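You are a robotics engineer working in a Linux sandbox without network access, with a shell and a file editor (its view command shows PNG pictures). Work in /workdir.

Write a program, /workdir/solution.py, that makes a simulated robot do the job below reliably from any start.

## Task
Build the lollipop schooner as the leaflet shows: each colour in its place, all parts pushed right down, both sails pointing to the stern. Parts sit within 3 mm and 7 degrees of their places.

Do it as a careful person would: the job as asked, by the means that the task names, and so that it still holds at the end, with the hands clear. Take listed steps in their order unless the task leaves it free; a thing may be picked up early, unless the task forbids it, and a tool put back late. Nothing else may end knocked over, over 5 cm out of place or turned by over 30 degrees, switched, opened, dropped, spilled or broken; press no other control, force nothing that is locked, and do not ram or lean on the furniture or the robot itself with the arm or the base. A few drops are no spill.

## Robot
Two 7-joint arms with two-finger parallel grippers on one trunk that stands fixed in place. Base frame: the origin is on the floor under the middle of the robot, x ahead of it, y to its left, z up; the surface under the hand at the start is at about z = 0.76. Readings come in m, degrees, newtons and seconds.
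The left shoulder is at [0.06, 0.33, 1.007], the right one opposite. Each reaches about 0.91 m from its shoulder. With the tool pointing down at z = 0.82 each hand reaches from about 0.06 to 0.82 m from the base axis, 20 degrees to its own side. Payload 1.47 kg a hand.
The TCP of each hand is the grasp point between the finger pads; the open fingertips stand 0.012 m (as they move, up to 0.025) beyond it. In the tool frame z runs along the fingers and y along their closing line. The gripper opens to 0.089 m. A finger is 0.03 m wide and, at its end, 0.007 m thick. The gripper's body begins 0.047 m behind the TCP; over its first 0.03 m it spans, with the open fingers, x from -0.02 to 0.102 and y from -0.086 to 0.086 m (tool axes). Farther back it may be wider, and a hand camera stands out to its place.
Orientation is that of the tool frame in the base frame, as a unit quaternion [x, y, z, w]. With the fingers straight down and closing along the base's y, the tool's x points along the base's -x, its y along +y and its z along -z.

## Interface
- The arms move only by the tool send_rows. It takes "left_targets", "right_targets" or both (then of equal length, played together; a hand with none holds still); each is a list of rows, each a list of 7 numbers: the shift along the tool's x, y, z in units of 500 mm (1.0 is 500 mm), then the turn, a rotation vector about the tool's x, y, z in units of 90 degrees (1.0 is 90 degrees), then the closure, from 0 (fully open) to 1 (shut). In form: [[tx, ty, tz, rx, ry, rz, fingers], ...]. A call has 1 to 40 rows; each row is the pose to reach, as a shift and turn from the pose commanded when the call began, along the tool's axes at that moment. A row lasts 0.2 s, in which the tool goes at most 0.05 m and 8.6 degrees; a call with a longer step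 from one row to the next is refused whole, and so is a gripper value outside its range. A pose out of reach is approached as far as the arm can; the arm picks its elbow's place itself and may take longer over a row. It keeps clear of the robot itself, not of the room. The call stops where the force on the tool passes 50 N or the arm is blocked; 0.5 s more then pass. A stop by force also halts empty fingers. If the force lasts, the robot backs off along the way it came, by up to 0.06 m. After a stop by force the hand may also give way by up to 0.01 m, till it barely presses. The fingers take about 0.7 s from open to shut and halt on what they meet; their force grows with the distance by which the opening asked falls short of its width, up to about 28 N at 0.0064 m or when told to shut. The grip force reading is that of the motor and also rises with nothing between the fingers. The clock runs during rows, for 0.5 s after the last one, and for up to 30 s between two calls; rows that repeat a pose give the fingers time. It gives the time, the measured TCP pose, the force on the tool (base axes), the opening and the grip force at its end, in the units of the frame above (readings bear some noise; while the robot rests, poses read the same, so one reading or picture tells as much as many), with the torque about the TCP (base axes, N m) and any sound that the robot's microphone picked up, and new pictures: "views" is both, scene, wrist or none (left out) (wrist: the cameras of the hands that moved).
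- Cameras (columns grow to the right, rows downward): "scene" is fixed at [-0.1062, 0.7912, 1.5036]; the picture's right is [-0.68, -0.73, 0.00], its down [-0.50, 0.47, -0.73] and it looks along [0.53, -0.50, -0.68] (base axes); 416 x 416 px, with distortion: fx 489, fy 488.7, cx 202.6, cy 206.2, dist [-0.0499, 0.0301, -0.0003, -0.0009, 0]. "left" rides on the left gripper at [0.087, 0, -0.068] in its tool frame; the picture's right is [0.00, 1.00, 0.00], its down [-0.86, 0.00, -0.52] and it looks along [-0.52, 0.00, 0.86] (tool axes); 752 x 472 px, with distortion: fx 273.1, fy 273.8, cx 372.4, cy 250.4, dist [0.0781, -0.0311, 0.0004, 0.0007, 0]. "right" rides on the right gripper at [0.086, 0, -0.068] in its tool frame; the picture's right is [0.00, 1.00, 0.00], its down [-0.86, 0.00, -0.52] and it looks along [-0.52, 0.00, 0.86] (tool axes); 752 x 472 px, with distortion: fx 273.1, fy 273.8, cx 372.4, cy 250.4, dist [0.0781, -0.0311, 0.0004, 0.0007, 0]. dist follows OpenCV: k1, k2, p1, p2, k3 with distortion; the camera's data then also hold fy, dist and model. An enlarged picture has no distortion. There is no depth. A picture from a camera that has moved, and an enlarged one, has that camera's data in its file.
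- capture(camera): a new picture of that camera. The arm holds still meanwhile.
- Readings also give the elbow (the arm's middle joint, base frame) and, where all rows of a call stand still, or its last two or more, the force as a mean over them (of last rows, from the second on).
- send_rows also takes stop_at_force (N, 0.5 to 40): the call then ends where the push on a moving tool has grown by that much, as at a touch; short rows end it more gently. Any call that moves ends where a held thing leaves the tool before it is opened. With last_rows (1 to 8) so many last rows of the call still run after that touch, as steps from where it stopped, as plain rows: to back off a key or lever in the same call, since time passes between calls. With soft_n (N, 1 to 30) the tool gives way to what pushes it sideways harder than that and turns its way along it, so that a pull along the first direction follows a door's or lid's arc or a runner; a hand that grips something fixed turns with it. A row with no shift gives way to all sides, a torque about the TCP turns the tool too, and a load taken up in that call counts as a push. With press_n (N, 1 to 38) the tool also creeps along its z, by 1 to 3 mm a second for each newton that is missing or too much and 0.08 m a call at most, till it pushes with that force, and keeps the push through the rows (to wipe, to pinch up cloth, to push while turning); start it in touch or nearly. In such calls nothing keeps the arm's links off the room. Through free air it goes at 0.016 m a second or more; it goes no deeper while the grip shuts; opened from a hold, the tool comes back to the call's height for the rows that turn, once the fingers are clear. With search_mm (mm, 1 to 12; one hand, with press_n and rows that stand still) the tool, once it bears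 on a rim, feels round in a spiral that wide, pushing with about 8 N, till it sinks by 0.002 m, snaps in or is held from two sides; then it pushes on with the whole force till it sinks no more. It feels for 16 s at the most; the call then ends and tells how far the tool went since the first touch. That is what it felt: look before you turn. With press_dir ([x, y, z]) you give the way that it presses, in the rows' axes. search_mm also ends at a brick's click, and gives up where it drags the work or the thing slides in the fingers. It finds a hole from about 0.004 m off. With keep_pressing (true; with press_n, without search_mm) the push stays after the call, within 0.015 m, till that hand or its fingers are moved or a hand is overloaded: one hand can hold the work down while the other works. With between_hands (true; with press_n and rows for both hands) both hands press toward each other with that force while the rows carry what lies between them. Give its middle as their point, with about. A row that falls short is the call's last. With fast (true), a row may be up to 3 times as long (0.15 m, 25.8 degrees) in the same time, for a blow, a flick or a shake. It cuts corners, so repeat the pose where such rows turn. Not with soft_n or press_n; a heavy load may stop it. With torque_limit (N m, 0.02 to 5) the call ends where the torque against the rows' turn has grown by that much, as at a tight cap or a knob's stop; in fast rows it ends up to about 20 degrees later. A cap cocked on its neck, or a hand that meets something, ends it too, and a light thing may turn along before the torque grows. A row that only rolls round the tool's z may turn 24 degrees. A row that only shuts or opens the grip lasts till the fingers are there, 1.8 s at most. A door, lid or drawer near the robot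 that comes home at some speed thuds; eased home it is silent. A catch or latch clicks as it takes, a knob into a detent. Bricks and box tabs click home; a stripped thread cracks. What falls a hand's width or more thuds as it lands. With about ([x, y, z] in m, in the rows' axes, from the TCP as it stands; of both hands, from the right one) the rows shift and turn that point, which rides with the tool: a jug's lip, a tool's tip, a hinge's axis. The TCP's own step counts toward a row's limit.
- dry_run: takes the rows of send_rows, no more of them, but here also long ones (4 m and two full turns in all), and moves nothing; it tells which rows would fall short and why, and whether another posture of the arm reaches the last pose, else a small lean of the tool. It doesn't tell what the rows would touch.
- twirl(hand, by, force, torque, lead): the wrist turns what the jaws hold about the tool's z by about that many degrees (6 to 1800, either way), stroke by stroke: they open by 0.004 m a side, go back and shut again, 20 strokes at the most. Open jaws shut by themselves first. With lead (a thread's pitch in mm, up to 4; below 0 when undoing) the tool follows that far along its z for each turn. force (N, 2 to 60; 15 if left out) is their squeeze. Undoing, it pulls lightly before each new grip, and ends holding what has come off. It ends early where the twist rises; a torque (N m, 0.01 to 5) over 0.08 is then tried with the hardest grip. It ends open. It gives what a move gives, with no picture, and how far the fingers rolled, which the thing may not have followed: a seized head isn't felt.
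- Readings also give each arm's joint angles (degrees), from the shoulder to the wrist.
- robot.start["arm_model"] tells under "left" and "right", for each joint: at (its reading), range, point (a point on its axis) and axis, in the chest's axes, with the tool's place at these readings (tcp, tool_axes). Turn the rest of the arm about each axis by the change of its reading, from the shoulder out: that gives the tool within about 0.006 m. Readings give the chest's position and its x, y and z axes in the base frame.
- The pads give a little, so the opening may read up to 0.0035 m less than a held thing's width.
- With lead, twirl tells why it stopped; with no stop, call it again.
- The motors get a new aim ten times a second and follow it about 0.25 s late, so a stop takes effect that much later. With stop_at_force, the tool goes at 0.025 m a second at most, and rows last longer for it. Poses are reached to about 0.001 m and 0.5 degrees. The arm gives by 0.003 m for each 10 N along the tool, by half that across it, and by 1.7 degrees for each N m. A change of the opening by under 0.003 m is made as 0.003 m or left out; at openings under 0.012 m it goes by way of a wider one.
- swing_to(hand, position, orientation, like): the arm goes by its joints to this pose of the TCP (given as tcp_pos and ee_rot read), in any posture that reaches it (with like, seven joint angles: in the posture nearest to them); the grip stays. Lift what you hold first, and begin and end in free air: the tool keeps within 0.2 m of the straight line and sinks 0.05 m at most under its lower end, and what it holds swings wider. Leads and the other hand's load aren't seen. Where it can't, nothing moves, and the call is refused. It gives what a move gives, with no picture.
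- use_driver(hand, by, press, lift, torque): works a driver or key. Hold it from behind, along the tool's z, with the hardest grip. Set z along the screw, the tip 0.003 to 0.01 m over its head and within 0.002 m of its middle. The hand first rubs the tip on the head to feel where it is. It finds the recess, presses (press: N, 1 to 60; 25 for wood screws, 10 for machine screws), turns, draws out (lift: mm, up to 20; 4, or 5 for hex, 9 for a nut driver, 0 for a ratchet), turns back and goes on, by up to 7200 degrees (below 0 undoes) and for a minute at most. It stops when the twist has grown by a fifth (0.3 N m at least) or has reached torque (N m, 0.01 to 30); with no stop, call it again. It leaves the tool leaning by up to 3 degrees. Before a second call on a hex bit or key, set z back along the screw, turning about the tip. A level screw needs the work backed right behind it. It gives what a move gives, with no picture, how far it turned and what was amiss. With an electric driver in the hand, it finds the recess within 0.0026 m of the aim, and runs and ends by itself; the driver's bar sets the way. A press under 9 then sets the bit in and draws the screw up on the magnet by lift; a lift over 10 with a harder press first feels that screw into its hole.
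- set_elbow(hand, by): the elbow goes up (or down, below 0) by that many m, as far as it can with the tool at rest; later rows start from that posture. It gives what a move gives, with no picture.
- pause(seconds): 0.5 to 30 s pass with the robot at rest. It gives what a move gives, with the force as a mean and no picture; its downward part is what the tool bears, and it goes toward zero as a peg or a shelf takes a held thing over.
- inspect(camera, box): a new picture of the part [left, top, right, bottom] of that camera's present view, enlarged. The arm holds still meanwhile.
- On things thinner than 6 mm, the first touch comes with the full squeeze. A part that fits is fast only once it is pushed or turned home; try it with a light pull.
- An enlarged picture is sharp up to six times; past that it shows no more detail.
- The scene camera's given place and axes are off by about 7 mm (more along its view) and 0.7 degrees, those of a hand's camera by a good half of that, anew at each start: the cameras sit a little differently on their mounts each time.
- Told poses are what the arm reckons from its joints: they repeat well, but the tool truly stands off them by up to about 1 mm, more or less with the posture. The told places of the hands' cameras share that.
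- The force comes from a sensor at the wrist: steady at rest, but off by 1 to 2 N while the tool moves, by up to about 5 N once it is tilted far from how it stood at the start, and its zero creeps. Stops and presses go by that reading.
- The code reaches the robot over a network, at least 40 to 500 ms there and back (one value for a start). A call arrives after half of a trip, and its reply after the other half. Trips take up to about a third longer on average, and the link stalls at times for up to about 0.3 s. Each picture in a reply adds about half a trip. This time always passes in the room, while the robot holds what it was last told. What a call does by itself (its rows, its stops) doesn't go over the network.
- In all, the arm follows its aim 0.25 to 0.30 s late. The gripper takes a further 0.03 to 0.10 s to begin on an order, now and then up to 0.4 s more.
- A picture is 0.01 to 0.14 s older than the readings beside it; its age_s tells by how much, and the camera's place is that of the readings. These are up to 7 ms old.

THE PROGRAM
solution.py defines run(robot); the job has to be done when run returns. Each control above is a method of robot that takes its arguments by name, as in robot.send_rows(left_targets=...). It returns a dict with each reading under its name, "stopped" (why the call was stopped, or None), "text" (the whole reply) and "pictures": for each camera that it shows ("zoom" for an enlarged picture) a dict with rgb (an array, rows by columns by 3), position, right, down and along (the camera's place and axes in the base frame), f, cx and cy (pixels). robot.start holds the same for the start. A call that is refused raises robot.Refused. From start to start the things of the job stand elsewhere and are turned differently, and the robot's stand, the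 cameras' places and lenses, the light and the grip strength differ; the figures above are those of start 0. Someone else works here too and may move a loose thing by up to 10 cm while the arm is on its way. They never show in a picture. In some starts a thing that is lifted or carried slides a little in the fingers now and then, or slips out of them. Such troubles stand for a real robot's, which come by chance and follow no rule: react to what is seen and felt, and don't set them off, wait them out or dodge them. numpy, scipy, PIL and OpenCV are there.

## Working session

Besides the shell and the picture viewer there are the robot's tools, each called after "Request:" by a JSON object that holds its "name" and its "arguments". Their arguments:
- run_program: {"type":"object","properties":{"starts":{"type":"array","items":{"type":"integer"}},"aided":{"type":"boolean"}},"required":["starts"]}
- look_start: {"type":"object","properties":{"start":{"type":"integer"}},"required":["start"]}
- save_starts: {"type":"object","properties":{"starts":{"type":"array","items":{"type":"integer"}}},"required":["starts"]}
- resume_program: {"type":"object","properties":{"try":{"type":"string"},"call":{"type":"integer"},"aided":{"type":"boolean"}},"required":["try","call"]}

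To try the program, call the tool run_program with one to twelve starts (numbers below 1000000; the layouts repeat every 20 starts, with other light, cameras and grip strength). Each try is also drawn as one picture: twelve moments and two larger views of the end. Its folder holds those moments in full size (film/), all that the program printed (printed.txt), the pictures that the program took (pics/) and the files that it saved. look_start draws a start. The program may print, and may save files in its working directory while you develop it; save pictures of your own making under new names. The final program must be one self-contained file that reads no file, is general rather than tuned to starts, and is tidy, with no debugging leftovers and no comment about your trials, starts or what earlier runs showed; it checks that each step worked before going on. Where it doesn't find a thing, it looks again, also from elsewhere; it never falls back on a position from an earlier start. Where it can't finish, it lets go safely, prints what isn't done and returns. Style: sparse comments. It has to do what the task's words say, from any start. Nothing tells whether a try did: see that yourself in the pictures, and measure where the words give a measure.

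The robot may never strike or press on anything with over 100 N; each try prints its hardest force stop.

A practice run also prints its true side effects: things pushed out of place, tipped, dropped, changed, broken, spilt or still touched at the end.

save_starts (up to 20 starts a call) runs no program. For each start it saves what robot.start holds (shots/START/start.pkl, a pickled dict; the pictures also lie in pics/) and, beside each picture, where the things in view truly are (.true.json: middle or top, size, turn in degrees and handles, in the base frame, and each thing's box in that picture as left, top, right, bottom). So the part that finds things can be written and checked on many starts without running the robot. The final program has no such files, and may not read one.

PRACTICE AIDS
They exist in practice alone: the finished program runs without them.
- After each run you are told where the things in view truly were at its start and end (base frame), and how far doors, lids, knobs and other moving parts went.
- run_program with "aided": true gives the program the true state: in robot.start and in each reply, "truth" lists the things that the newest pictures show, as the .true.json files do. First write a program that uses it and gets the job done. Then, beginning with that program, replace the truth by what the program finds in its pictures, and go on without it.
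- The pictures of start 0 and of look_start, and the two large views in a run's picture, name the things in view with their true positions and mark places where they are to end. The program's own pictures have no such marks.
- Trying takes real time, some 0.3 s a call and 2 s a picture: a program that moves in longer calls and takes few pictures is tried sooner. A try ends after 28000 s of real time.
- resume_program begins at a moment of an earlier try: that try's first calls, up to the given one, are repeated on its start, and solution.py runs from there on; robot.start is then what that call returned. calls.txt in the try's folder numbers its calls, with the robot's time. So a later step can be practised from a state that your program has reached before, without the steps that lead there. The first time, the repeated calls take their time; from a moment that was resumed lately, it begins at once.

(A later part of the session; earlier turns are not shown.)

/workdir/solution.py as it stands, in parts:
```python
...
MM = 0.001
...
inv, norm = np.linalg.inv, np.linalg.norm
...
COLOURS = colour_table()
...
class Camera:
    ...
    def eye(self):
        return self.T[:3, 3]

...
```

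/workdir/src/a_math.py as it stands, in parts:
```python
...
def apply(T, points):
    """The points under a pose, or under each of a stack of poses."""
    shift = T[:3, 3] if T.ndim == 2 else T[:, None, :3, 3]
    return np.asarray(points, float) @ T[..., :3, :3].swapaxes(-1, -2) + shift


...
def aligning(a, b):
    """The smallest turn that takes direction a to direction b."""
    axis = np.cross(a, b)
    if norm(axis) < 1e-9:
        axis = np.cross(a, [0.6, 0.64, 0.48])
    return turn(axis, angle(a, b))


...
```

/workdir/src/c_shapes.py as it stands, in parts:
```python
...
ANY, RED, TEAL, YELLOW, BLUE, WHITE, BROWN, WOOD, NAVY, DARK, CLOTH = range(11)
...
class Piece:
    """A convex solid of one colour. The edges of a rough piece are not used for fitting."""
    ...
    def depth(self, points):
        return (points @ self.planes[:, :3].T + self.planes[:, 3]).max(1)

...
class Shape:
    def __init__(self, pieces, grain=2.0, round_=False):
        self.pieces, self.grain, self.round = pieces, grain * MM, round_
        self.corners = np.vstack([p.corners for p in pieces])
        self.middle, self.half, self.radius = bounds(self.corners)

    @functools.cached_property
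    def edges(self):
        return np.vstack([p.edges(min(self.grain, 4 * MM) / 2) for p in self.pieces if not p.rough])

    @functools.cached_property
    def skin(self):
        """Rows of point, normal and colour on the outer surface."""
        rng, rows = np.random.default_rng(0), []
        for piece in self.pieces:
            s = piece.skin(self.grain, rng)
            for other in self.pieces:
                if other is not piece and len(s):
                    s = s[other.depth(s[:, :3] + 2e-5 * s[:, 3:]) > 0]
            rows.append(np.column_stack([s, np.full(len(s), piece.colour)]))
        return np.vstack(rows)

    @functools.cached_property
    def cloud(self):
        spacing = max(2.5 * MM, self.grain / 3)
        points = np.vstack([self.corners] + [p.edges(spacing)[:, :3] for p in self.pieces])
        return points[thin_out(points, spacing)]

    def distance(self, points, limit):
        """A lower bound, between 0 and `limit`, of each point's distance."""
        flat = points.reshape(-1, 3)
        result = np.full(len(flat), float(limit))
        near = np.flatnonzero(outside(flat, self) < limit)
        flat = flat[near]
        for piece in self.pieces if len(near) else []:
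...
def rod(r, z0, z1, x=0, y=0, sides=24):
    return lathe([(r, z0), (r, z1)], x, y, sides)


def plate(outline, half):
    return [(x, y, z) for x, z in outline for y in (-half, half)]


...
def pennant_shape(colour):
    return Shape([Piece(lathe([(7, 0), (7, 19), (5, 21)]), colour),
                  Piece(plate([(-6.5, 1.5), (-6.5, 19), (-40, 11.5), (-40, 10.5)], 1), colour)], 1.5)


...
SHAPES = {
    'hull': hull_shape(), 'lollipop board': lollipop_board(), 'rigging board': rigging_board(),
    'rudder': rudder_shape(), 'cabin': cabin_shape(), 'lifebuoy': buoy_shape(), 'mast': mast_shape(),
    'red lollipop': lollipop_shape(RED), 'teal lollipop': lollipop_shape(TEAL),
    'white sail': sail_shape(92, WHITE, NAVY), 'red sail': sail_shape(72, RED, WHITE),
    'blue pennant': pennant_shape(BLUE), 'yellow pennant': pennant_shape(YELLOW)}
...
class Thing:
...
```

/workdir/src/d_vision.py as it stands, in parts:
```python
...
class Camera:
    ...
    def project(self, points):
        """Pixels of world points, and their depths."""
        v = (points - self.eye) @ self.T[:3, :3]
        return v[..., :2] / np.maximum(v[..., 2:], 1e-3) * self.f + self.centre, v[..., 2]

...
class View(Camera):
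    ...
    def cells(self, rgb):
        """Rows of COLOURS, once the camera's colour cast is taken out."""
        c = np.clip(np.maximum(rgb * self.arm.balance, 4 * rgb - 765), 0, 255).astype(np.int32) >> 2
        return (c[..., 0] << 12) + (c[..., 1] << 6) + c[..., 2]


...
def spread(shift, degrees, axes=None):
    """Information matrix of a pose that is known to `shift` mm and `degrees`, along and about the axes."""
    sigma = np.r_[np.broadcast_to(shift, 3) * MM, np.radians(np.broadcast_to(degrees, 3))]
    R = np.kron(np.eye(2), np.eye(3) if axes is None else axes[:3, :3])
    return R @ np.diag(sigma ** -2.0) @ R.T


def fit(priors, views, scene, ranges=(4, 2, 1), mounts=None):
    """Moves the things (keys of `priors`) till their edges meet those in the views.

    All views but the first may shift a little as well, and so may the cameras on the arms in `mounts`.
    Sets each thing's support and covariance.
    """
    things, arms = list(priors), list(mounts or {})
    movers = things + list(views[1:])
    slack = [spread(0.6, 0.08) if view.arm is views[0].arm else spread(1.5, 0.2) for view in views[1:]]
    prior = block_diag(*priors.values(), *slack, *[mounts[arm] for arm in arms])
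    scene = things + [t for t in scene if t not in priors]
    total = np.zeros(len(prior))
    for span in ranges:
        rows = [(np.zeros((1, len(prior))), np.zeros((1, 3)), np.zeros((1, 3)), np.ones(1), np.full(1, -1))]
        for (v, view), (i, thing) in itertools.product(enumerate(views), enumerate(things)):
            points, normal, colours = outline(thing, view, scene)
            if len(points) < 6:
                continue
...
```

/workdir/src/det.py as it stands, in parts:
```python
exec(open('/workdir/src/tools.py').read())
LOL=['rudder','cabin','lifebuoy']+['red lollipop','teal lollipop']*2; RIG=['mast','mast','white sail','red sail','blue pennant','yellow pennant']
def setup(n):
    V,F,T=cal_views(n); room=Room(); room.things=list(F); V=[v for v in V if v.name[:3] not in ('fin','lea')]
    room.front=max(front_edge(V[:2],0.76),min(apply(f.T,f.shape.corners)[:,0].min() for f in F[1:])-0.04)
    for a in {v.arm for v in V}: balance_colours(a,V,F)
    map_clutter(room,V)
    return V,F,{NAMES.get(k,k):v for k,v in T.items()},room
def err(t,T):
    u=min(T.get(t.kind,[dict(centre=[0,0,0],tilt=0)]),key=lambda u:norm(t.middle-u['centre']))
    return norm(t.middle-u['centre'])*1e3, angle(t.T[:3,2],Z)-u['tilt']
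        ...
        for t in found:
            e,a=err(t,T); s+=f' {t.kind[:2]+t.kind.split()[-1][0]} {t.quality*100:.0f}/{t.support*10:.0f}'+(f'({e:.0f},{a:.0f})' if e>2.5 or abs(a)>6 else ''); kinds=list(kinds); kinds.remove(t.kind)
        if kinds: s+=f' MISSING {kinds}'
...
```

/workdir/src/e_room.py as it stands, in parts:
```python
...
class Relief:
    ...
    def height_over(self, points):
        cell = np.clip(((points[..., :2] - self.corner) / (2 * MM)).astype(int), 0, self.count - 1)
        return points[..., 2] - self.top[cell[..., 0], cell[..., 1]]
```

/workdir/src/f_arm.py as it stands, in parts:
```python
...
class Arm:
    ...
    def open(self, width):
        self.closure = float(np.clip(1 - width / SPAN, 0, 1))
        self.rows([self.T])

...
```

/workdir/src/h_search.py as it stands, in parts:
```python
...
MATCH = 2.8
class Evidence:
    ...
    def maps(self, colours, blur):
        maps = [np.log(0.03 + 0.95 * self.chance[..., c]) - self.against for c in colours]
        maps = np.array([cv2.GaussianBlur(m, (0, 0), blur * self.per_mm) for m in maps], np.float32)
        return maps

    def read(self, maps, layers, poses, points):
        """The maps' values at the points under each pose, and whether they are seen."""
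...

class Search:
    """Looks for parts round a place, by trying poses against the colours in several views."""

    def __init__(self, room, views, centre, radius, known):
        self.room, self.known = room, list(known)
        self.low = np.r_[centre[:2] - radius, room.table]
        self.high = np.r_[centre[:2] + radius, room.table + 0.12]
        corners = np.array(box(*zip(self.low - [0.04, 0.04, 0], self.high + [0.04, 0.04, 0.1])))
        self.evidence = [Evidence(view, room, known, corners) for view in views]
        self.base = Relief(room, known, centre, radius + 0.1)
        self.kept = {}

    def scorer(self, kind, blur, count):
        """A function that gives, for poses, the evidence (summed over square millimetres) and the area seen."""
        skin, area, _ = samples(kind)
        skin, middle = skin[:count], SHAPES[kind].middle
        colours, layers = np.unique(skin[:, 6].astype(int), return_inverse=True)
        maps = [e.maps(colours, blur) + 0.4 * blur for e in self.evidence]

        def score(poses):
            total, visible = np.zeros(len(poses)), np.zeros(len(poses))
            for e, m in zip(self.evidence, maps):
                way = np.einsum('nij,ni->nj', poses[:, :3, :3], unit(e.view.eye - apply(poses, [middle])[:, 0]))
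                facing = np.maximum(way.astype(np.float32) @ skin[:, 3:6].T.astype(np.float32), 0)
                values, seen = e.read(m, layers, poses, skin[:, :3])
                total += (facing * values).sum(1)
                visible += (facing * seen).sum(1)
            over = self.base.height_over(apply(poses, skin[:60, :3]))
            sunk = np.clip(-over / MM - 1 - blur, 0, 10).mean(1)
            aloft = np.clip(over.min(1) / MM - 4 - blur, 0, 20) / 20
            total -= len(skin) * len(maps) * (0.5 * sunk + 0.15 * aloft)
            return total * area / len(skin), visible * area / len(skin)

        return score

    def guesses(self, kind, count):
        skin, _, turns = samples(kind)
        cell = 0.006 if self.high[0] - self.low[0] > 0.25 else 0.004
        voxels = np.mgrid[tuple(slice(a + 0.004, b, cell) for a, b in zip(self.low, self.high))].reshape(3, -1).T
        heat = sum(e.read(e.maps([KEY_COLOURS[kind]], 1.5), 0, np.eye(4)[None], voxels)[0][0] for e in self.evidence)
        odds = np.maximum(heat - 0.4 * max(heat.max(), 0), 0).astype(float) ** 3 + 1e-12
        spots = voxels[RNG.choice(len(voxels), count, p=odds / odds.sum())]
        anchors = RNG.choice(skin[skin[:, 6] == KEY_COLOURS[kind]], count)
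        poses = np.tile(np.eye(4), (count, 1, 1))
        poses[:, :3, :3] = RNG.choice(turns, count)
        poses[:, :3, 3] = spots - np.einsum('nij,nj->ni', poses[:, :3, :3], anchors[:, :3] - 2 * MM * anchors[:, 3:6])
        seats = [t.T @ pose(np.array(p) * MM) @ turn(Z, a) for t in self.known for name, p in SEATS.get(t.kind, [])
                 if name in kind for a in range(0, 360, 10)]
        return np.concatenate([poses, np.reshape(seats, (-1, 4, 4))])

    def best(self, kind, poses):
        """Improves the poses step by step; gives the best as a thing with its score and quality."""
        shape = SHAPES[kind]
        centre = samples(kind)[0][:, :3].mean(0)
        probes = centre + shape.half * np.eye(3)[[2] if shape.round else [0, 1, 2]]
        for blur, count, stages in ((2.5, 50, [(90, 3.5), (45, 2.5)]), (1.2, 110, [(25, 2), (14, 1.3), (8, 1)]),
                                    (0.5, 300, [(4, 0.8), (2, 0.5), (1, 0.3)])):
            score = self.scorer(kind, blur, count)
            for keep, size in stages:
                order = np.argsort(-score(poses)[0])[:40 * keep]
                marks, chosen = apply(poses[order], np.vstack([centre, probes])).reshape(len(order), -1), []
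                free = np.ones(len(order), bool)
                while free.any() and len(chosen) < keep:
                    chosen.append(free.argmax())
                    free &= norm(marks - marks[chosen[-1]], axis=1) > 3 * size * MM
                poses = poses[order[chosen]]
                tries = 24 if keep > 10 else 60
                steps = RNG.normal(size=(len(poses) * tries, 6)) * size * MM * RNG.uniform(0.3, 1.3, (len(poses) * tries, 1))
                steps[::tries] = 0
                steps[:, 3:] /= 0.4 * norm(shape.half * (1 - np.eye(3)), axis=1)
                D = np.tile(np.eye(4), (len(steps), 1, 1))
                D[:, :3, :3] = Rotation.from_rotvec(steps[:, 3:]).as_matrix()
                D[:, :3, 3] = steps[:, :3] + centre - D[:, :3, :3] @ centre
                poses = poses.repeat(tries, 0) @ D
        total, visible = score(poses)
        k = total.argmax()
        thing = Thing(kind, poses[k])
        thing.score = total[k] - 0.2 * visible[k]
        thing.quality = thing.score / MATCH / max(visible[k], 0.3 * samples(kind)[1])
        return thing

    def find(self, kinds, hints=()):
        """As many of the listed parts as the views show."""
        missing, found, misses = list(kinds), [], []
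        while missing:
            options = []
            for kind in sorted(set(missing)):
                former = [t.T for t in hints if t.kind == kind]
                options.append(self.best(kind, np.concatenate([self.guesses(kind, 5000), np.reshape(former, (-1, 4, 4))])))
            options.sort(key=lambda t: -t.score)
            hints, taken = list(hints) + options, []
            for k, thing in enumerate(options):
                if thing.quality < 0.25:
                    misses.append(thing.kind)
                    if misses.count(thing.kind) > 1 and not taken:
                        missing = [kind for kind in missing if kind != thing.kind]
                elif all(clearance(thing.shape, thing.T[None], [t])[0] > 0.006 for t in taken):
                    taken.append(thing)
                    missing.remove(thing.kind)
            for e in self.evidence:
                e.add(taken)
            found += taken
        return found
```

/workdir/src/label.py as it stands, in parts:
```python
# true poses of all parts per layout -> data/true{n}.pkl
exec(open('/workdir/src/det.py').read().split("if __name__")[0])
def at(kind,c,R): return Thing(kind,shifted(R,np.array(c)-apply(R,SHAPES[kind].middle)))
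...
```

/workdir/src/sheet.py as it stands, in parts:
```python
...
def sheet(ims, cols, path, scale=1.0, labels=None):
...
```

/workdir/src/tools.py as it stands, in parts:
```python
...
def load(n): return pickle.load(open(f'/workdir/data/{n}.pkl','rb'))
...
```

View /workdir/v/a.jpg

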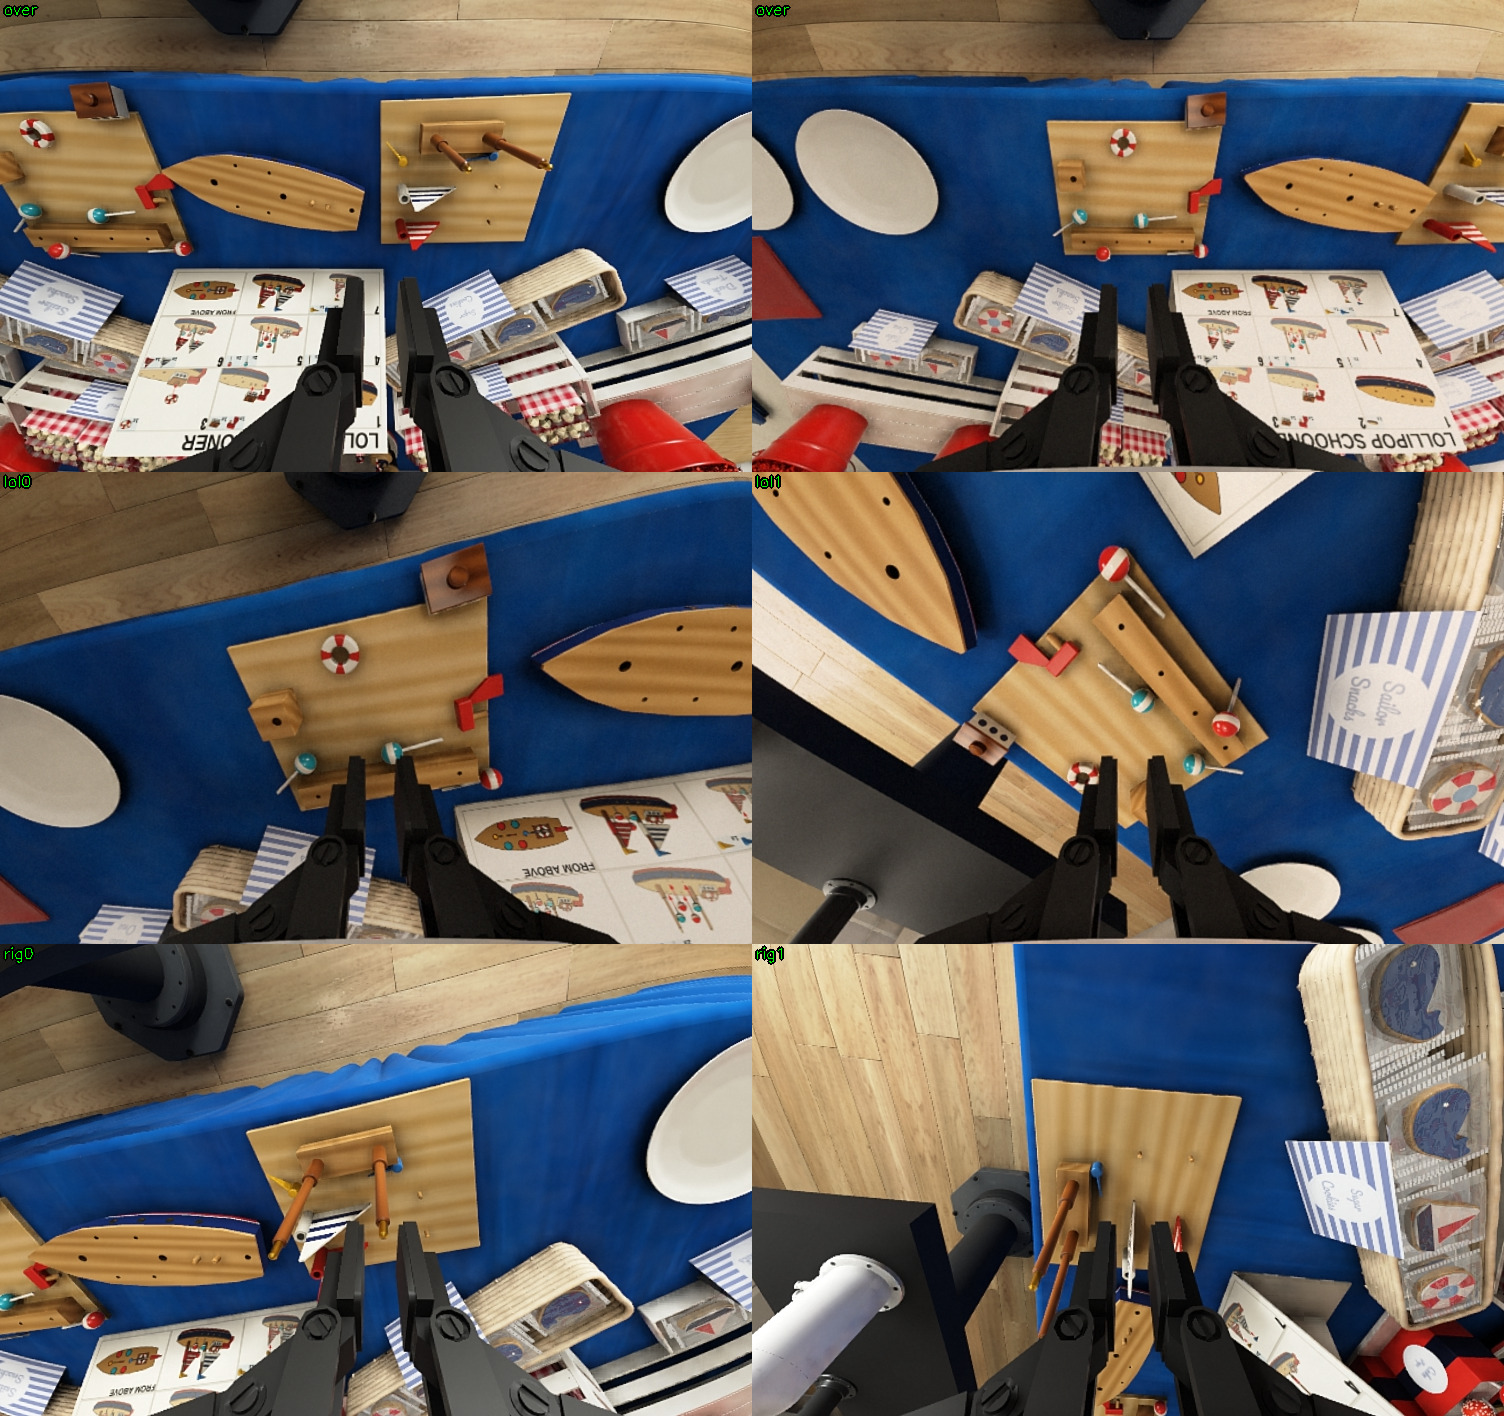

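```bash
cd /workdir; export OMP_NUM_THREADS=1 OPENBLAS_NUM_THREADS=1; python3 - <<'E'
import re
s=open('src/h_search.py').read()
a=s.index("@functools.cache\ndef samples"); b=s.index("class Search")
s=s[:a]+'''@functools.cache
def samples(kind):
    """Surface points for scoring, the area they stand for, likely orientations, and outermost points."""
    shape = SHAPES[kind]
    skin = shape.skin[shape.skin[:, 6] != ANY]
    centre = np.average([p.middle for p in shape.pieces], 0, [p.hull.volume for p in shape.pieces])
    planes = ConvexHull(shape.corners - centre).equations
    anyhow = Rotation.random(1000, 1)
    downs = anyhow.apply(Z)
    for _ in range(30):
        downs = planes[(downs @ planes[:, :3].T / planes[:, 3]).argmin(1), :3]
    downs[::3] = -Z
    resting = Rotation.from_matrix([aligning(down, -Z)[:3, :3] for down in downs])
    resting = Rotation.from_rotvec(RNG.uniform(0, 2 * np.pi, (1000, 1)) * Z) * resting
    leaning = Rotation.from_rotvec(RNG.normal(0, 0.25, (1000, 3))) * resting
    turns = Rotation.concatenate([resting, resting, leaning, anyhow[:500]]).as_matrix()
    rim = shape.corners[np.unique((shape.corners @ anyhow[:60].apply(Z).T).argmax(0))]
    return RNG.permutation(skin), len(skin) * (shape.grain / MM) ** 2, turns, rim


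'''+s[b:]
s=s.replace("skin, area, _ = samples(kind)\n        skin, middle","skin, area, _, rim = samples(kind)\n        skin, middle")
s=s.replace("skin, _, turns = samples(kind)","skin, _, turns, _ = samples(kind)")
s=s.replace('''            over = self.base.height_over(apply(poses, skin[:60, :3]))
            sunk = np.clip(-over / MM - 1 - blur, 0, 10).mean(1)
            aloft = np.clip(over.min(1) / MM - 4 - blur, 0, 20) / 20
            total -= len(skin) * len(maps) * (0.5 * sunk + 0.15 * aloft)
''','''            over = self.base.height_over(apply(poses, rim)).min(1) / MM
            strange = np.clip(-over - 1.5, 0, 10) / 4 + np.clip(over - 3, 0, 20) / 100 + 0.02 * (poses[:, 2, 2] < -0.9)
            inside = self.room.depth(poses[:, :3, 3])
            strange += np.clip(np.maximum(inside - 0.02, self.room.front - 0.02 - poses[:, 0, 3]) / 0.05, 0, 1)
            total -= len(skin) * len(maps) * strange
''')
s=s.replace('''        seats = [t.T @ pose''','''        poses[:, 2, 3] -= self.base.height_over(apply(poses, samples(kind)[3])).min(1) * (RNG.random(count) < 0.8)
        seats = [t.T @ pose''')
s=s.replace("maps = [e.maps(colours, blur) + 0.4 * blur for e in self.evidence]","maps = [e.maps(colours, blur) + 0.3 * blur for e in self.evidence]")
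s=s.replace("((2.5, 50, [(90, 3.5), (45, 2.5)]), (1.2, 110, [(25, 2), (14, 1.3), (8, 1)]),\n                                    (0.5, 300, [(4, 0.8), (2, 0.5), (1, 0.3)]))",
 "((2, 60, [(160, 3), (90, 2.2)]), (1, 120, [(50, 1.8), (30, 1.3), (16, 1)]),\n                                    (0.5, 300, [(8, 0.8), (4, 0.5), (2, 0.3)]))")
s=s.replace('''                steps[::tries] = 0
                steps[:, 3:] /= 0.4 * norm(shape.half * (1 - np.eye(3)), axis=1)
                D = np.tile(np.eye(4), (len(steps), 1, 1))
                D[:, :3, :3] = Rotation.from_rotvec(steps[:, 3:]).as_matrix()
                D[:, :3, 3] = steps[:, :3] + centre - D[:, :3, :3] @ centre
                poses = poses.repeat(tries, 0) @ D
''','''                steps[::tries] = 0
                steps[1::2, 2:5] = 0
                poses = poses.repeat(tries, 0)
                D = Rotation.from_rotvec(steps[:, 3:] / (0.4 * shape.radius)).as_matrix()
                arms = poses[:, :3, :3] @ centre
                poses[:, :3, :3] = D @ poses[:, :3, :3]
                poses[:, :3, 3] += steps[:, :3] + arms - poses[:, :3, :3] @ centre
''')
s=s.replace("self.guesses(kind, 5000)","self.guesses(kind, 10000)")
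open('src/h_search.py','w').write(s)
s=open('src/c_shapes.py').read()
s=s.replace("Piece(plate([(-6.5, 1.5), (-6.5, 19), (-40, 11.5), (-40, 10.5)], 1), colour)], 1.5)","Piece(plate([(-6.5, 1.5), (-6.5, 19), (-40, 11.5), (-40, 10.5)], 1), colour),\n                  Piece(rod(4.5, -0.04, 1), ANY)], 1.5)")
open('src/c_shapes.py','w').write(s)
E
cat > dd.sh <<'E'
export OMP_NUM_THREADS=1 OPENBLAS_NUM_THREADS=1
python3 src/det.py 20 21 22 23 24 25 26 27 28 29 > /tmp/d1.txt &  python3 src/det.py 30 31 32 33 34 35 36 37 38 39 > /tmp/d2.txt; wait; cat /tmp/d1.txt /tmp/d2.txt
E
python3 - <<'E'
s=open('/workdir/src/det.py').read()
s=s.replace("""e,a=err(t,T); s+=f' {t.kind[:2]+t.kind.split()[-1][0]} {t.quality*100:.0f}/{t.support*10:.0f}'+(f'({e:.0f},{a:.0f})' if e>2.5 or abs(a)>6 else '');""","""e,a=err(t,T); a=a-180*(t.kind=='lifebuoy' and a>150); s+=(f' {t.kind[:2]+t.kind.split()[-1][0]} {t.quality*100:.0f}/{t.support*10:.0f}({e:.0f},{a:.0f})' if e>3.5 or abs(a)>6 or t.support<0.62 or t.quality<0.33 else '');""")
open('/workdir/src/det.py','w').write(s)
E
bash dd.sh
```

```text
20 yep 63/5(17,83) 8
21 yep 52/6(2,108) 7
22 7
23 7
24 yep 49/5(4,83) 7
25 blp 46/8(1,-8) 7
26 yep 53/6(5,63) 7
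27 yep 50/6(19,98) 8
28 yep 59/5(19,90) MISSING ['white sail'] 8
29 lil 70/8(1,133) rel 32/8(0,0) yep 66/5(19,101) 7
30 rur 58/6(2,1) lil 72/8(1,138) yep 49/6(3,51) 8
31 lil 65/8(1,123) yep 55/5(3,112) 7
32 yep 56/5(19,99) 6
33 yep 49/7(3,115) blp 60/1(301,70) 7
34 yep 45/6(2,91) 7
35 rur 82/6(1,-1) lil 75/8(1,130) yep 56/5(3,56) 8
36 7
37 yep 61/5(3,78) 8
38 cac 27/8(2,-1) tel 66/5(53,96) yep 33/6(3,114) 7
39 yep 45/5(1,69) 8
```

```bash
cd /workdir; export OMP_NUM_THREADS=1 OPENBLAS_NUM_THREADS=1; cat > /tmp/p.py <<'E'
exec(open('/workdir/src/det.py').read().split("if __name__")[0])
ims=[]
for n in (20,21,27,29,34):
    V,F,T,room=setup(n); W=[v for v in V if v.name[:3]=='rig']
    tr=[Thing(k,P) for k,P in pickle.load(open(f'/workdir/data/true{n}.pkl','rb'))]
    t=[x for x in tr if x.kind=='yellow pennant'][0]
    f=[Thing(k,P) for k,P,_ in pickle.load(open(f'/workdir/data/det{n}.pkl','rb')) if k=='yellow pennant'][0]
    S=Search(room,W,F[2].T[:3,3],0.25,F+[x for x in tr if 'penn' not in x.kind])
    for bl,c in ((2,60),(1,120),(0.5,300)): print(n,bl,S.scorer(t.kind,bl,c)(np.array([t.T,f.T])),end=' ')
    print(f.T[:3,0],f.T[:3,2],f.T[2,3])
    for v in W:
        uv=v.project(t.middle)[0]; r=v.rgb.clip(0,255).astype('uint8')
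        c=cv2.getRectSubPix(r,(60,60),tuple(map(float,uv))); ch=COLOURS[v.cells(c.astype('float32'))]
        ims+=[cv2.resize(c,None,fx=3,fy=3),cv2.resize((ch[...,[YELLOW,WOOD,BROWN]]*255).astype('uint8'),None,fx=3,fy=3)]
sheet(ims,8,'/workdir/v/a.jpg')
E
python3 /tmp/p.py
```

```text
20 2 (array([2880.64, 2573.82]), array([1421.22, 1459.93])) 20 1 (array([3470.46, 2660.85]), array([1495.53, 1534.57])) 20 0.5 (array([3182.21, 2854.02]), array([1428.13, 1646.42])) [-0.15  0.22 -0.96] [-0.99 -0.12  0.13] 0.7742133169666278
21 2 (array([2117.26, 1910.61]), array([1289.01, 1545.  ])) 21 1 (array([2601.6 , 1975.72]), array([1366.48, 1596.7 ])) 21 0.5 (array([2275.04, 1786.5 ]), array([1264.81, 1670.36])) [-0.47 -0.88 -0.  ] [-0.84  0.45 -0.32] 0.7809758223641671
27 2 (array([1806.23, 1198.83]), array([1338.21, 1295.67])) 27 1 (array([2461.31,  691.  ]), array([1414.44, 1356.81])) 27 0.5 (array([2090.64,  676.64]), array([1361.66, 1503.08])) [-0.23  0.01 -0.97] [ 0.57 -0.81 -0.15] 0.7761204966375141
29 2 (array([ 1798.53, -1292.72]), array([1182.84,  990.84])) 29 1 (array([ 2215.65, -1504.28]), array([1177.95, 1054.7 ])) 29 0.5 (array([ 1815.13, -1535.8 ]), array([1084.38, 1168.92])) [-0.21  0.05 -0.98] [ 0.96  0.18 -0.2 ] 0.7759076955438389
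34 2 (array([2958.55, 2730.72]), array([1357.63, 2411.52])) 34 1 (array([3627.89, 3104.04]), array([1424.02, 2338.79])) 34 0.5 (array([3272.44, 3023.42]), array([1354.3, 2172.2])) [-0.84 -0.54  0.01] [ 0.54 -0.84 -0.02] 0.7783318571783514
```

View /workdir/v/a.jpg

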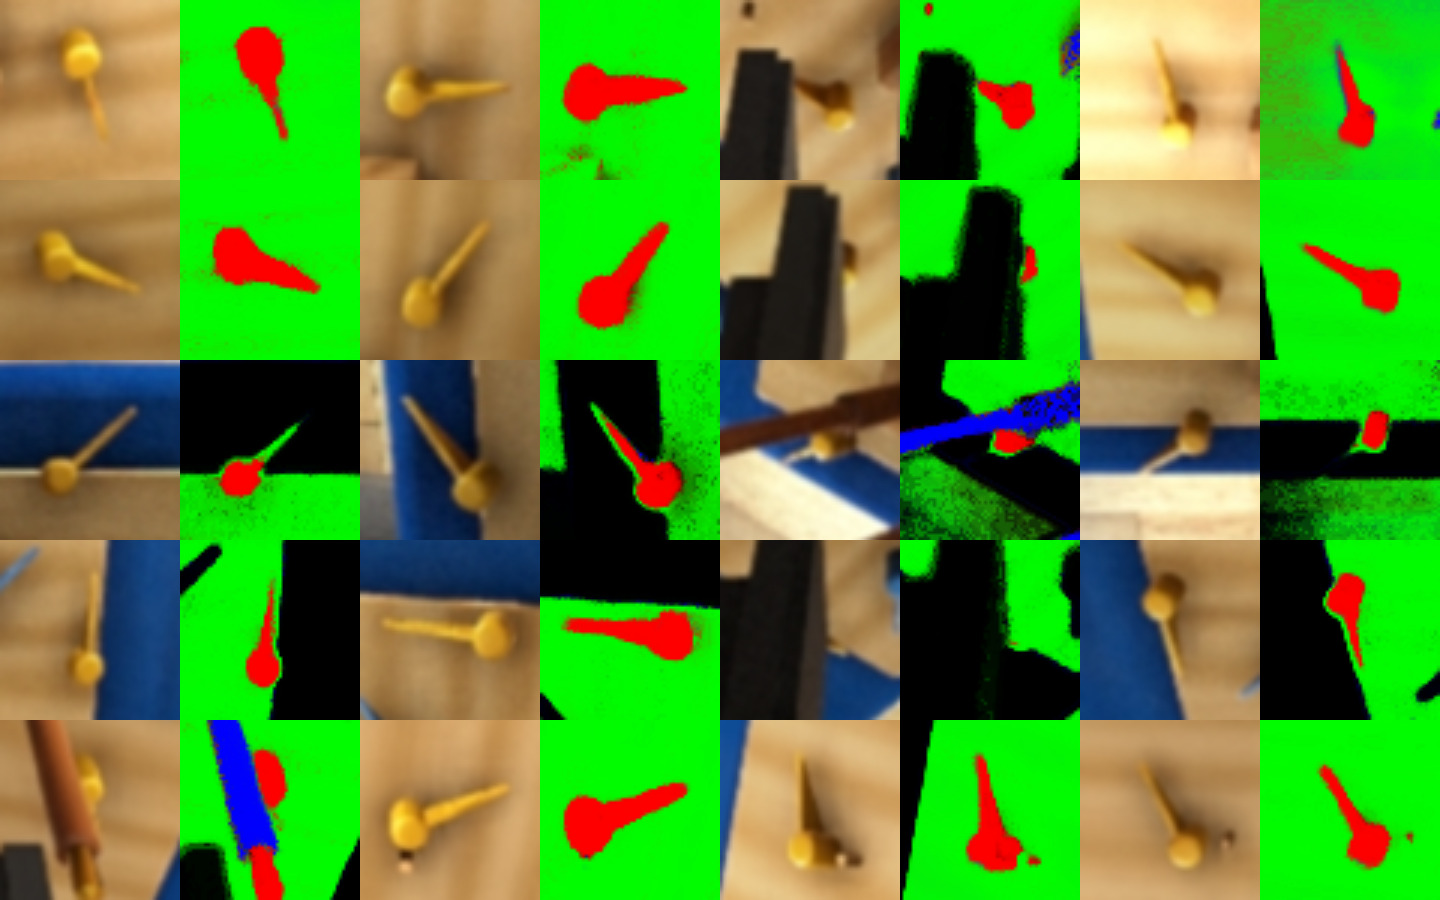

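```bash
cd /workdir; export OMP_NUM_THREADS=1 OPENBLAS_NUM_THREADS=1; cat > /tmp/p.py <<'E'
exec(open('/workdir/src/det.py').read().split("if __name__")[0])
for n in (20,29):
    V,F,T,room=setup(n); W=[v for v in V if v.name[:3]=='rig']
    tr=[Thing(k,P) for k,P in pickle.load(open(f'/workdir/data/true{n}.pkl','rb'))]
    t=[x for x in tr if x.kind=='yellow pennant'][0]
    S=Search(room,W,F[2].T[:3,3],0.25,F)
    G=S.guesses(t.kind,10000); d=norm(G[:,:3,3]-t.T[:3,3],axis=1); print('near',(d<0.015).sum(),((d<0.008)&(G[:,2,2]>0.9)&(G[:,:3,0]@t.T[:3,0]>0.9)).sum())
    f=S.best(t.kind,G)
    for bl,c in ((2,60),(1,120),(0.5,300)): print(n,bl,S.scorer(t.kind,bl,c)(np.array([t.T,f.T])))
    print(f.T,t.T,f.score,f.quality)
    sc=S.scorer(t.kind,2,60)(G)[0]; o=np.argsort(-sc)[:8]; print(sc[o],d[o]*1e3,G[o,2,2],G[o,2,0])
E
python3 /tmp/p.py
```

```text
near 3907 168
20 2 (array([2880.64, 3153.12]), array([1421.22, 1493.46]))
20 1 (array([3470.46, 3626.63]), array([1495.53, 1544.61]))
20 0.5 (array([3182.21, 3402.08]), array([1428.13, 1454.22]))
[[-0.98  0.15  0.11  0.39]
 [-0.17 -0.97 -0.18  0.58]
 [ 0.08 -0.19  0.98  0.77]
 [ 0.    0.    0.    1.  ]] [[-0.99  0.15  0.01  0.39]
 [-0.15 -0.99 -0.01  0.58]
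 [ 0.01 -0.01  1.    0.77]
 [ 0.    0.    0.    1.  ]] 3111.2326752662657 0.7640912021721112
[2929.98 2904.08 2901.48 2862.6  2837.99 2817.28 2795.06 2734.23] [ 4.71  2.05  1.07  1.26 10.56 10.6   2.02  2.29] [0.96 1.   1.   1.   0.59 0.   1.   1.  ] [ 0.15  0.    0.    0.   -0.1  -0.99  0.    0.  ]
near 4361 159
29 2 (array([1798.53, 1732.57]), array([1182.84, 1050.97]))
29 1 (array([2215.65, 2280.74]), array([1177.95, 1077.96]))
29 0.5 (array([1815.13, 2040.64]), array([1084.38, 1002.45]))
[[ 1.    0.02  0.02  0.4 ]
 [-0.02  0.99 -0.14  0.52]
 [-0.02  0.14  0.99  0.77]
 [ 0.    0.    0.    1.  ]] [[ 1.   -0.   -0.01  0.4 ]
 [ 0.    1.    0.01  0.52]
 [ 0.01 -0.01  1.    0.77]
 [ 0.    0.    0.    1.  ]] 1840.147326464653 0.6555876067528653
[1896.11 1893.32 1815.27 1798.21 1780.3  1746.02 1744.   1715.67] [ 8.89 14.34 10.21 13.76  0.46  0.61 14.22  1.43] [ 0.21 -0.    0.21 -0.    1.    1.   -0.    1.  ] [-0.91 -0.99 -0.91 -0.99  0.    0.   -0.99  0.  ]
```

```bash
cd /workdir; export OMP_NUM_THREADS=1 OPENBLAS_NUM_THREADS=1; cat > /tmp/p.py <<'E'
exec(open('/workdir/src/det.py').read().split("if __name__")[0])
ims=[]
for n in (20,34):
    V,F,T,room=setup(n); W=[v for v in V if v.name[:3]=='rig']
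    f=[Thing(k,P) for k,P,_ in pickle.load(open(f'/workdir/data/det{n}.pkl','rb')) if k=='yellow pennant'][0]
    S=Search(room,W,F[2].T[:3,3],0.25,F)
    sk=samples(f.kind)[0][:300]; print(len(samples(f.kind)[0]),(sk[:,0]<-0.008).mean())
    for v,e in zip(W,S.evidence):
        uv=v.project(f.middle)[0]; r=cv2.resize(v.rgb.clip(0,255).astype('uint8'),None,fx=5,fy=5)
        m=e.maps([YELLOW],0.5); val,seen=e.read(m,0,f.T[None],sk[:,:3])
        for u,x in zip((v.project(apply(f.T,sk[:,:3]))[0]+0.5)*5,val[0]): cv2.circle(r,tuple(map(int,u)),1,(0,255,0) if x>0 else (255,0,0) if x<0 else (0,0,255),-1)
        ims.append(cv2.getRectSubPix(r,(300,300),tuple(map(float,uv*5)))); print(val[0][sk[:,0]<-0.008].mean(),val[0][sk[:,0]>-0.008].mean())
sheet(ims,4,'/workdir/v/a.jpg')
E
python3 /tmp/p.py
```

```text
810 0.39
0.1166906 2.2908318
-0.39989868 2.0406313
1.7431732 1.6098266
2.7499707 0.90846163
810 0.39
-0.6531553 0.8040836
1.3508711 1.7635372
1.0246714 1.3425459
-0.10137151 0.6754077
```

View /workdir/v/a.jpg

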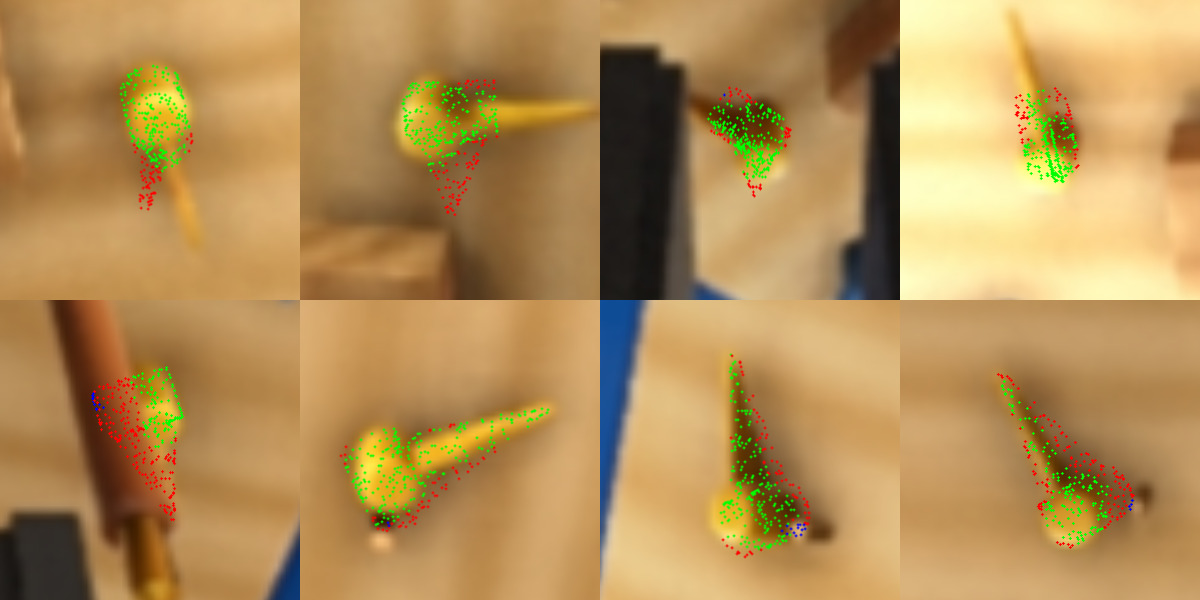

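```bash
cd /workdir; export OMP_NUM_THREADS=1 OPENBLAS_NUM_THREADS=1; python3 - <<'E'
s=open('src/h_search.py').read()
a=s.index("    def best(self, kind, poses):"); b=s.index("    def find(self")
s=s[:a]+'''    def best(self, kind, poses):
        """Improves the most promising poses step by step; gives the one that fits best as a thing."""
        shape = SHAPES[kind]
        centre = samples(kind)[0][:, :3].mean(0)
        probes = centre + shape.radius * np.eye(4, 3)[2 * shape.round:]
        for blur, count, stages in ((2, 60, [(160, 3), (90, 2.2)]), (1, 120, [(50, 1.8), (30, 1.3), (16, 1)]),
                                    (0.5, 300, [(10, 0.7), (8, 0.4), (6, 0)])):
            score = self.scorer(kind, blur, count)
            for keep, size in stages:
                poses = poses[np.argsort(-score(poses)[0])[:40 * keep]]
                marks, chosen = apply(poses, probes), []
                free = np.ones(len(poses), bool)
                while free.any() and len(chosen) < keep:
                    chosen.append(free.argmax())
                    free &= norm(marks - marks[chosen[-1]], axis=2).max(1) > (0.5 - 0.1 * size) * shape.radius ** 0.5 / 6
                tries = 30 if size else 1
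                poses = poses[chosen].repeat(tries, 0)
                steps = RNG.normal(size=(len(poses), 6)) * size * MM * RNG.uniform(0.3, 1.3, (len(poses), 1))
                steps[::tries] = steps[1::2, 2:5] = 0
                arms = poses[:, :3, :3] @ centre
                poses[:, :3, :3] = Rotation.from_rotvec(steps[:, 3:] / (0.4 * shape.radius)).as_matrix() @ poses[:, :3, :3]
                poses[:, :3, 3] += steps[:, :3] + arms - poses[:, :3, :3] @ centre
        total = score(poses)[0]
        things = [Thing(kind, T) for T in poses[total >= total[0] - 0.4 * abs(total[0])]]
        for thing in things:
            fit({thing: spread(2, 8)}, self.views, self.known, (3, 2, 1.5), steady=True)
        totals, visibles = score(np.array([thing.T for thing in things]))
        for thing, total, visible in zip(things, totals, visibles):
            thing.quality = (total - 0.2 * visible) / MATCH / max(visible, 0.3 * samples(kind)[1])
            thing.score = (total - 0.2 * visible) * thing.support ** 3
        return max(things, key=lambda t: t.score)

'''+s[b:]
s=s.replace("self.room, self.known = room, list(known)","self.room, self.views, self.known = room, views, list(known)").replace("        self.kept = {}\n","")
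s=s.replace("            found += taken\n","            found += taken\n            self.known += taken\n")
open('src/h_search.py','w').write(s)
s=open('src/d_vision.py').read()
s=s.replace("def fit(priors, views, scene, ranges=(4, 2, 1), mounts=None):","def fit(priors, views, scene, ranges=(4, 2, 1), mounts=None, steady=False):")
s=s.replace("""    movers = things + list(views[1:])
    slack = [spread(0.6, 0.08) if view.arm is views[0].arm else spread(1.5, 0.2) for view in views[1:]]
""","""    loose = [] if steady else list(views[1:])
    movers = things + loose
    slack = [spread(0.6, 0.08) if view.arm is views[0].arm else spread(1.5, 0.2) for view in loose]
""").replace("            if v:\n","            if view in loose:\n").replace("All views but the first may shift a little as well, and so may","Unless `steady`, all views but the first may shift a little as well. So may")
open('src/d_vision.py','w').write(s)
E
bash dd.sh
```

```text
20 13
21 13
22 12
23 12
24 12
25 12
26 yep 64/5(20,78) 12
27 yep 34/6(19,77) 11
28 mam 35/5(20,9) MISSING ['white sail'] 17
29 yep 50/5(18,82) 13
30 rur 62/6(2,3) blp 44/6(2,19) 15
31 blp 43/5(18,95) 12
32 mam 30/8(1,0) blp 27/5(23,101) 13
33 blp 49/2(312,89) 13
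34 12
35 lil 69/8(1,130) rur 84/6(1,-1) blp 36/6(3,52) 12
36 MISSING ['red lollipop', 'red lollipop', 'teal lollipop'] blp 36/6(3,81) 13
37 blp 52/6(18,90) 12
38 MISSING ['cabin'] blp 52/5(22,100) 13
39 blp 42/5(20,92) 13
```

```bash
cd /workdir; export OMP_NUM_THREADS=1 OPENBLAS_NUM_THREADS=1; cat > /tmp/p.py <<'E'
exec(open('/workdir/src/det.py').read().split("if __name__")[0])
src=open('/workdir/src/h_search.py').read().replace("        return max(things, key","        for t in things: print('   ',kind,round(t.score),round(t.support,2),round(t.quality,2),np.array(err(t,T)))\n        return max(things, key").replace("                poses = poses[chosen].repeat","                d=norm(apply(poses[chosen],probes)-apply(TT,probes),axis=2).max(1); print(keep,d.argmin(),round(d.min()*1e3,1),end=' | ')\n                poses = poses[chosen].repeat")
exec(src)
for n,kind in ((26,'yellow pennant'),(31,'blue pennant'),(37,'blue pennant'),(39,'blue pennant'),(28,'white sail'),(33,'blue pennant')):
    V,F,T,room=setup(n); W=[v for v in V if v.name[:3]=='rig']
    TT=[P for k,P in pickle.load(open(f'/workdir/data/true{n}.pkl','rb')) if k==kind][0]
    S=Search(room,W,F[2].T[:3,3],0.25,F); print(n,[S.scorer(kind,bl,c)(TT[None]) for bl,c in ((2,60),(1,120),(0.5,300))])
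    S.best(kind,S.guesses(kind,10000))
E
python3 /tmp/p.py
```

```text
26 [(array([3139.13]), array([1478.82])), (array([3445.22]), array([1529.61])), (array([3049.34]), array([1392.46]))]
160 15 3.8 | 90 57 3.7 | 50 16 4.0 | 30 13 6.3 | 16 11 6.3 | 10 9 6.3 | 8 2 16.3 | 6 2 16.3 |     yellow pennant 320 0.5 0.36 [ 4.43 92.02]
    yellow pennant -435 0.53 -0.45 [ 1.12 55.65]
    yellow pennant 784 0.67 0.63 [ 2.05 12.72]
    yellow pennant 128 0.52 0.16 [ 9.4  85.76]
    yellow pennant 222 0.43 0.41 [ 2.31 88.26]
    yellow pennant 378 0.5 0.7 [20.38 73.  ]
31 [(array([2601.12]), array([1550.14])), (array([2561.13]), array([1265.39])), (array([2883.6]), array([1359.82]))]
160 4 3.4 | 90 1 1.5 | 50 2 2.4 | 30 18 4.8 | 16 6 5.2 | 10 2 4.9 | 8 4 6.7 | 6 4 6.8 |     blue pennant 1374 0.8 0.71 [0.37 2.23]
    blue pennant 628 0.68 0.58 [  0.36 176.56]
    blue pennant 1273 0.78 0.71 [0.7  1.88]
    blue pennant 197 0.46 0.54 [19.24 92.15]
    blue pennant 1231 0.77 0.71 [0.59 0.51]
    blue pennant 131 0.46 0.37 [20.32 71.84]
37 [(array([3217.84]), array([1592.19])), (array([2937.84]), array([1316.53])), (array([3142.65]), array([1503.53]))]
160 6 1.7 | 90 13 1.7 | 50 4 1.7 | 30 4 1.7 | 16 7 0.6 | 10 0 1.9 | 8 0 1.4 | 6 0 1.4 |     blue pennant 950 0.69 0.69 [0.76 1.2 ]
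    blue pennant 190 0.46 0.44 [21.88 94.76]
    blue pennant 311 0.51 0.56 [19.9  75.01]
    blue pennant 225 0.47 0.5 [28.58 32.25]
    blue pennant -480 0.6 -0.48 [ 0.78 35.51]
    blue pennant 366 0.56 0.48 [ 2.72 32.59]
39 [(array([2353.33]), array([1300.79])), (array([2170.48]), array([1050.26])), (array([2175.7]), array([1129.27]))]
160 0 1.9 | 90 0 3.1 | 50 3 5.5 | 30 8 5.9 | 16 3 6.6 | 10 0 5.0 | 8 0 5.2 | 6 0 4.0 |     blue pennant 1009 0.79 0.65 [1.44 0.39]
    blue pennant 196 0.52 0.33 [ 4.11 36.65]
    blue pennant 980 0.78 0.66 [1.21 3.25]
    blue pennant 272 0.57 0.46 [19.33 81.96]
    blue pennant 480 0.67 0.56 [  1.34 176.74]
    blue pennant 112 0.42 0.46 [20.42 87.67]
28 [(array([6765.84]), array([5278.09])), (array([5296.27]), array([4380.94])), (array([5352.96]), array([4124.81]))]
160 2 1.7 | 90 15 3.5 | 50 2 3.2 | 30 2 3.2 | 16 2 3.7 | 10 0 3.7 | 8 0 3.3 | 6 0 2.6 |     white sail 1590 0.7 0.4 [ 1.92 -0.46]
    white sail 33 0.25 0.07 [342.19 140.44]
    white sail 11 0.4 0.01 [259.62  11.81]
    white sail -73 0.24 -0.2 [348.37 151.55]
    white sail 77 0.3 0.14 [271.43  72.68]
    white sail 0 0.23 -0.0 [342.66 132.46]
33 [(array([2040.52]), array([1793.84])), (array([1636.21]), array([1450.44])), (array([1678.2]), array([1522.06]))]
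160 60 283.7 | 90 76 284.8 | 50 24 292.5 | 30 28 291.6 | 16 6 294.1 | 10 5 294.2 | 8 5 293.9 | 6 5 293.4 |     blue pennant 13 0.17 0.57 [309.13  91.41]
    blue pennant 1 0.07 0.59 [315.93  91.42]
    blue pennant 4 0.26 0.04 [327.59  90.94]
    blue pennant 1 0.06 0.57 [293.92  88.57]
    blue pennant 2 0.09 0.61 [314.7   86.22]
    blue pennant 1 0.08 0.54 [309.59  99.3 ]
```

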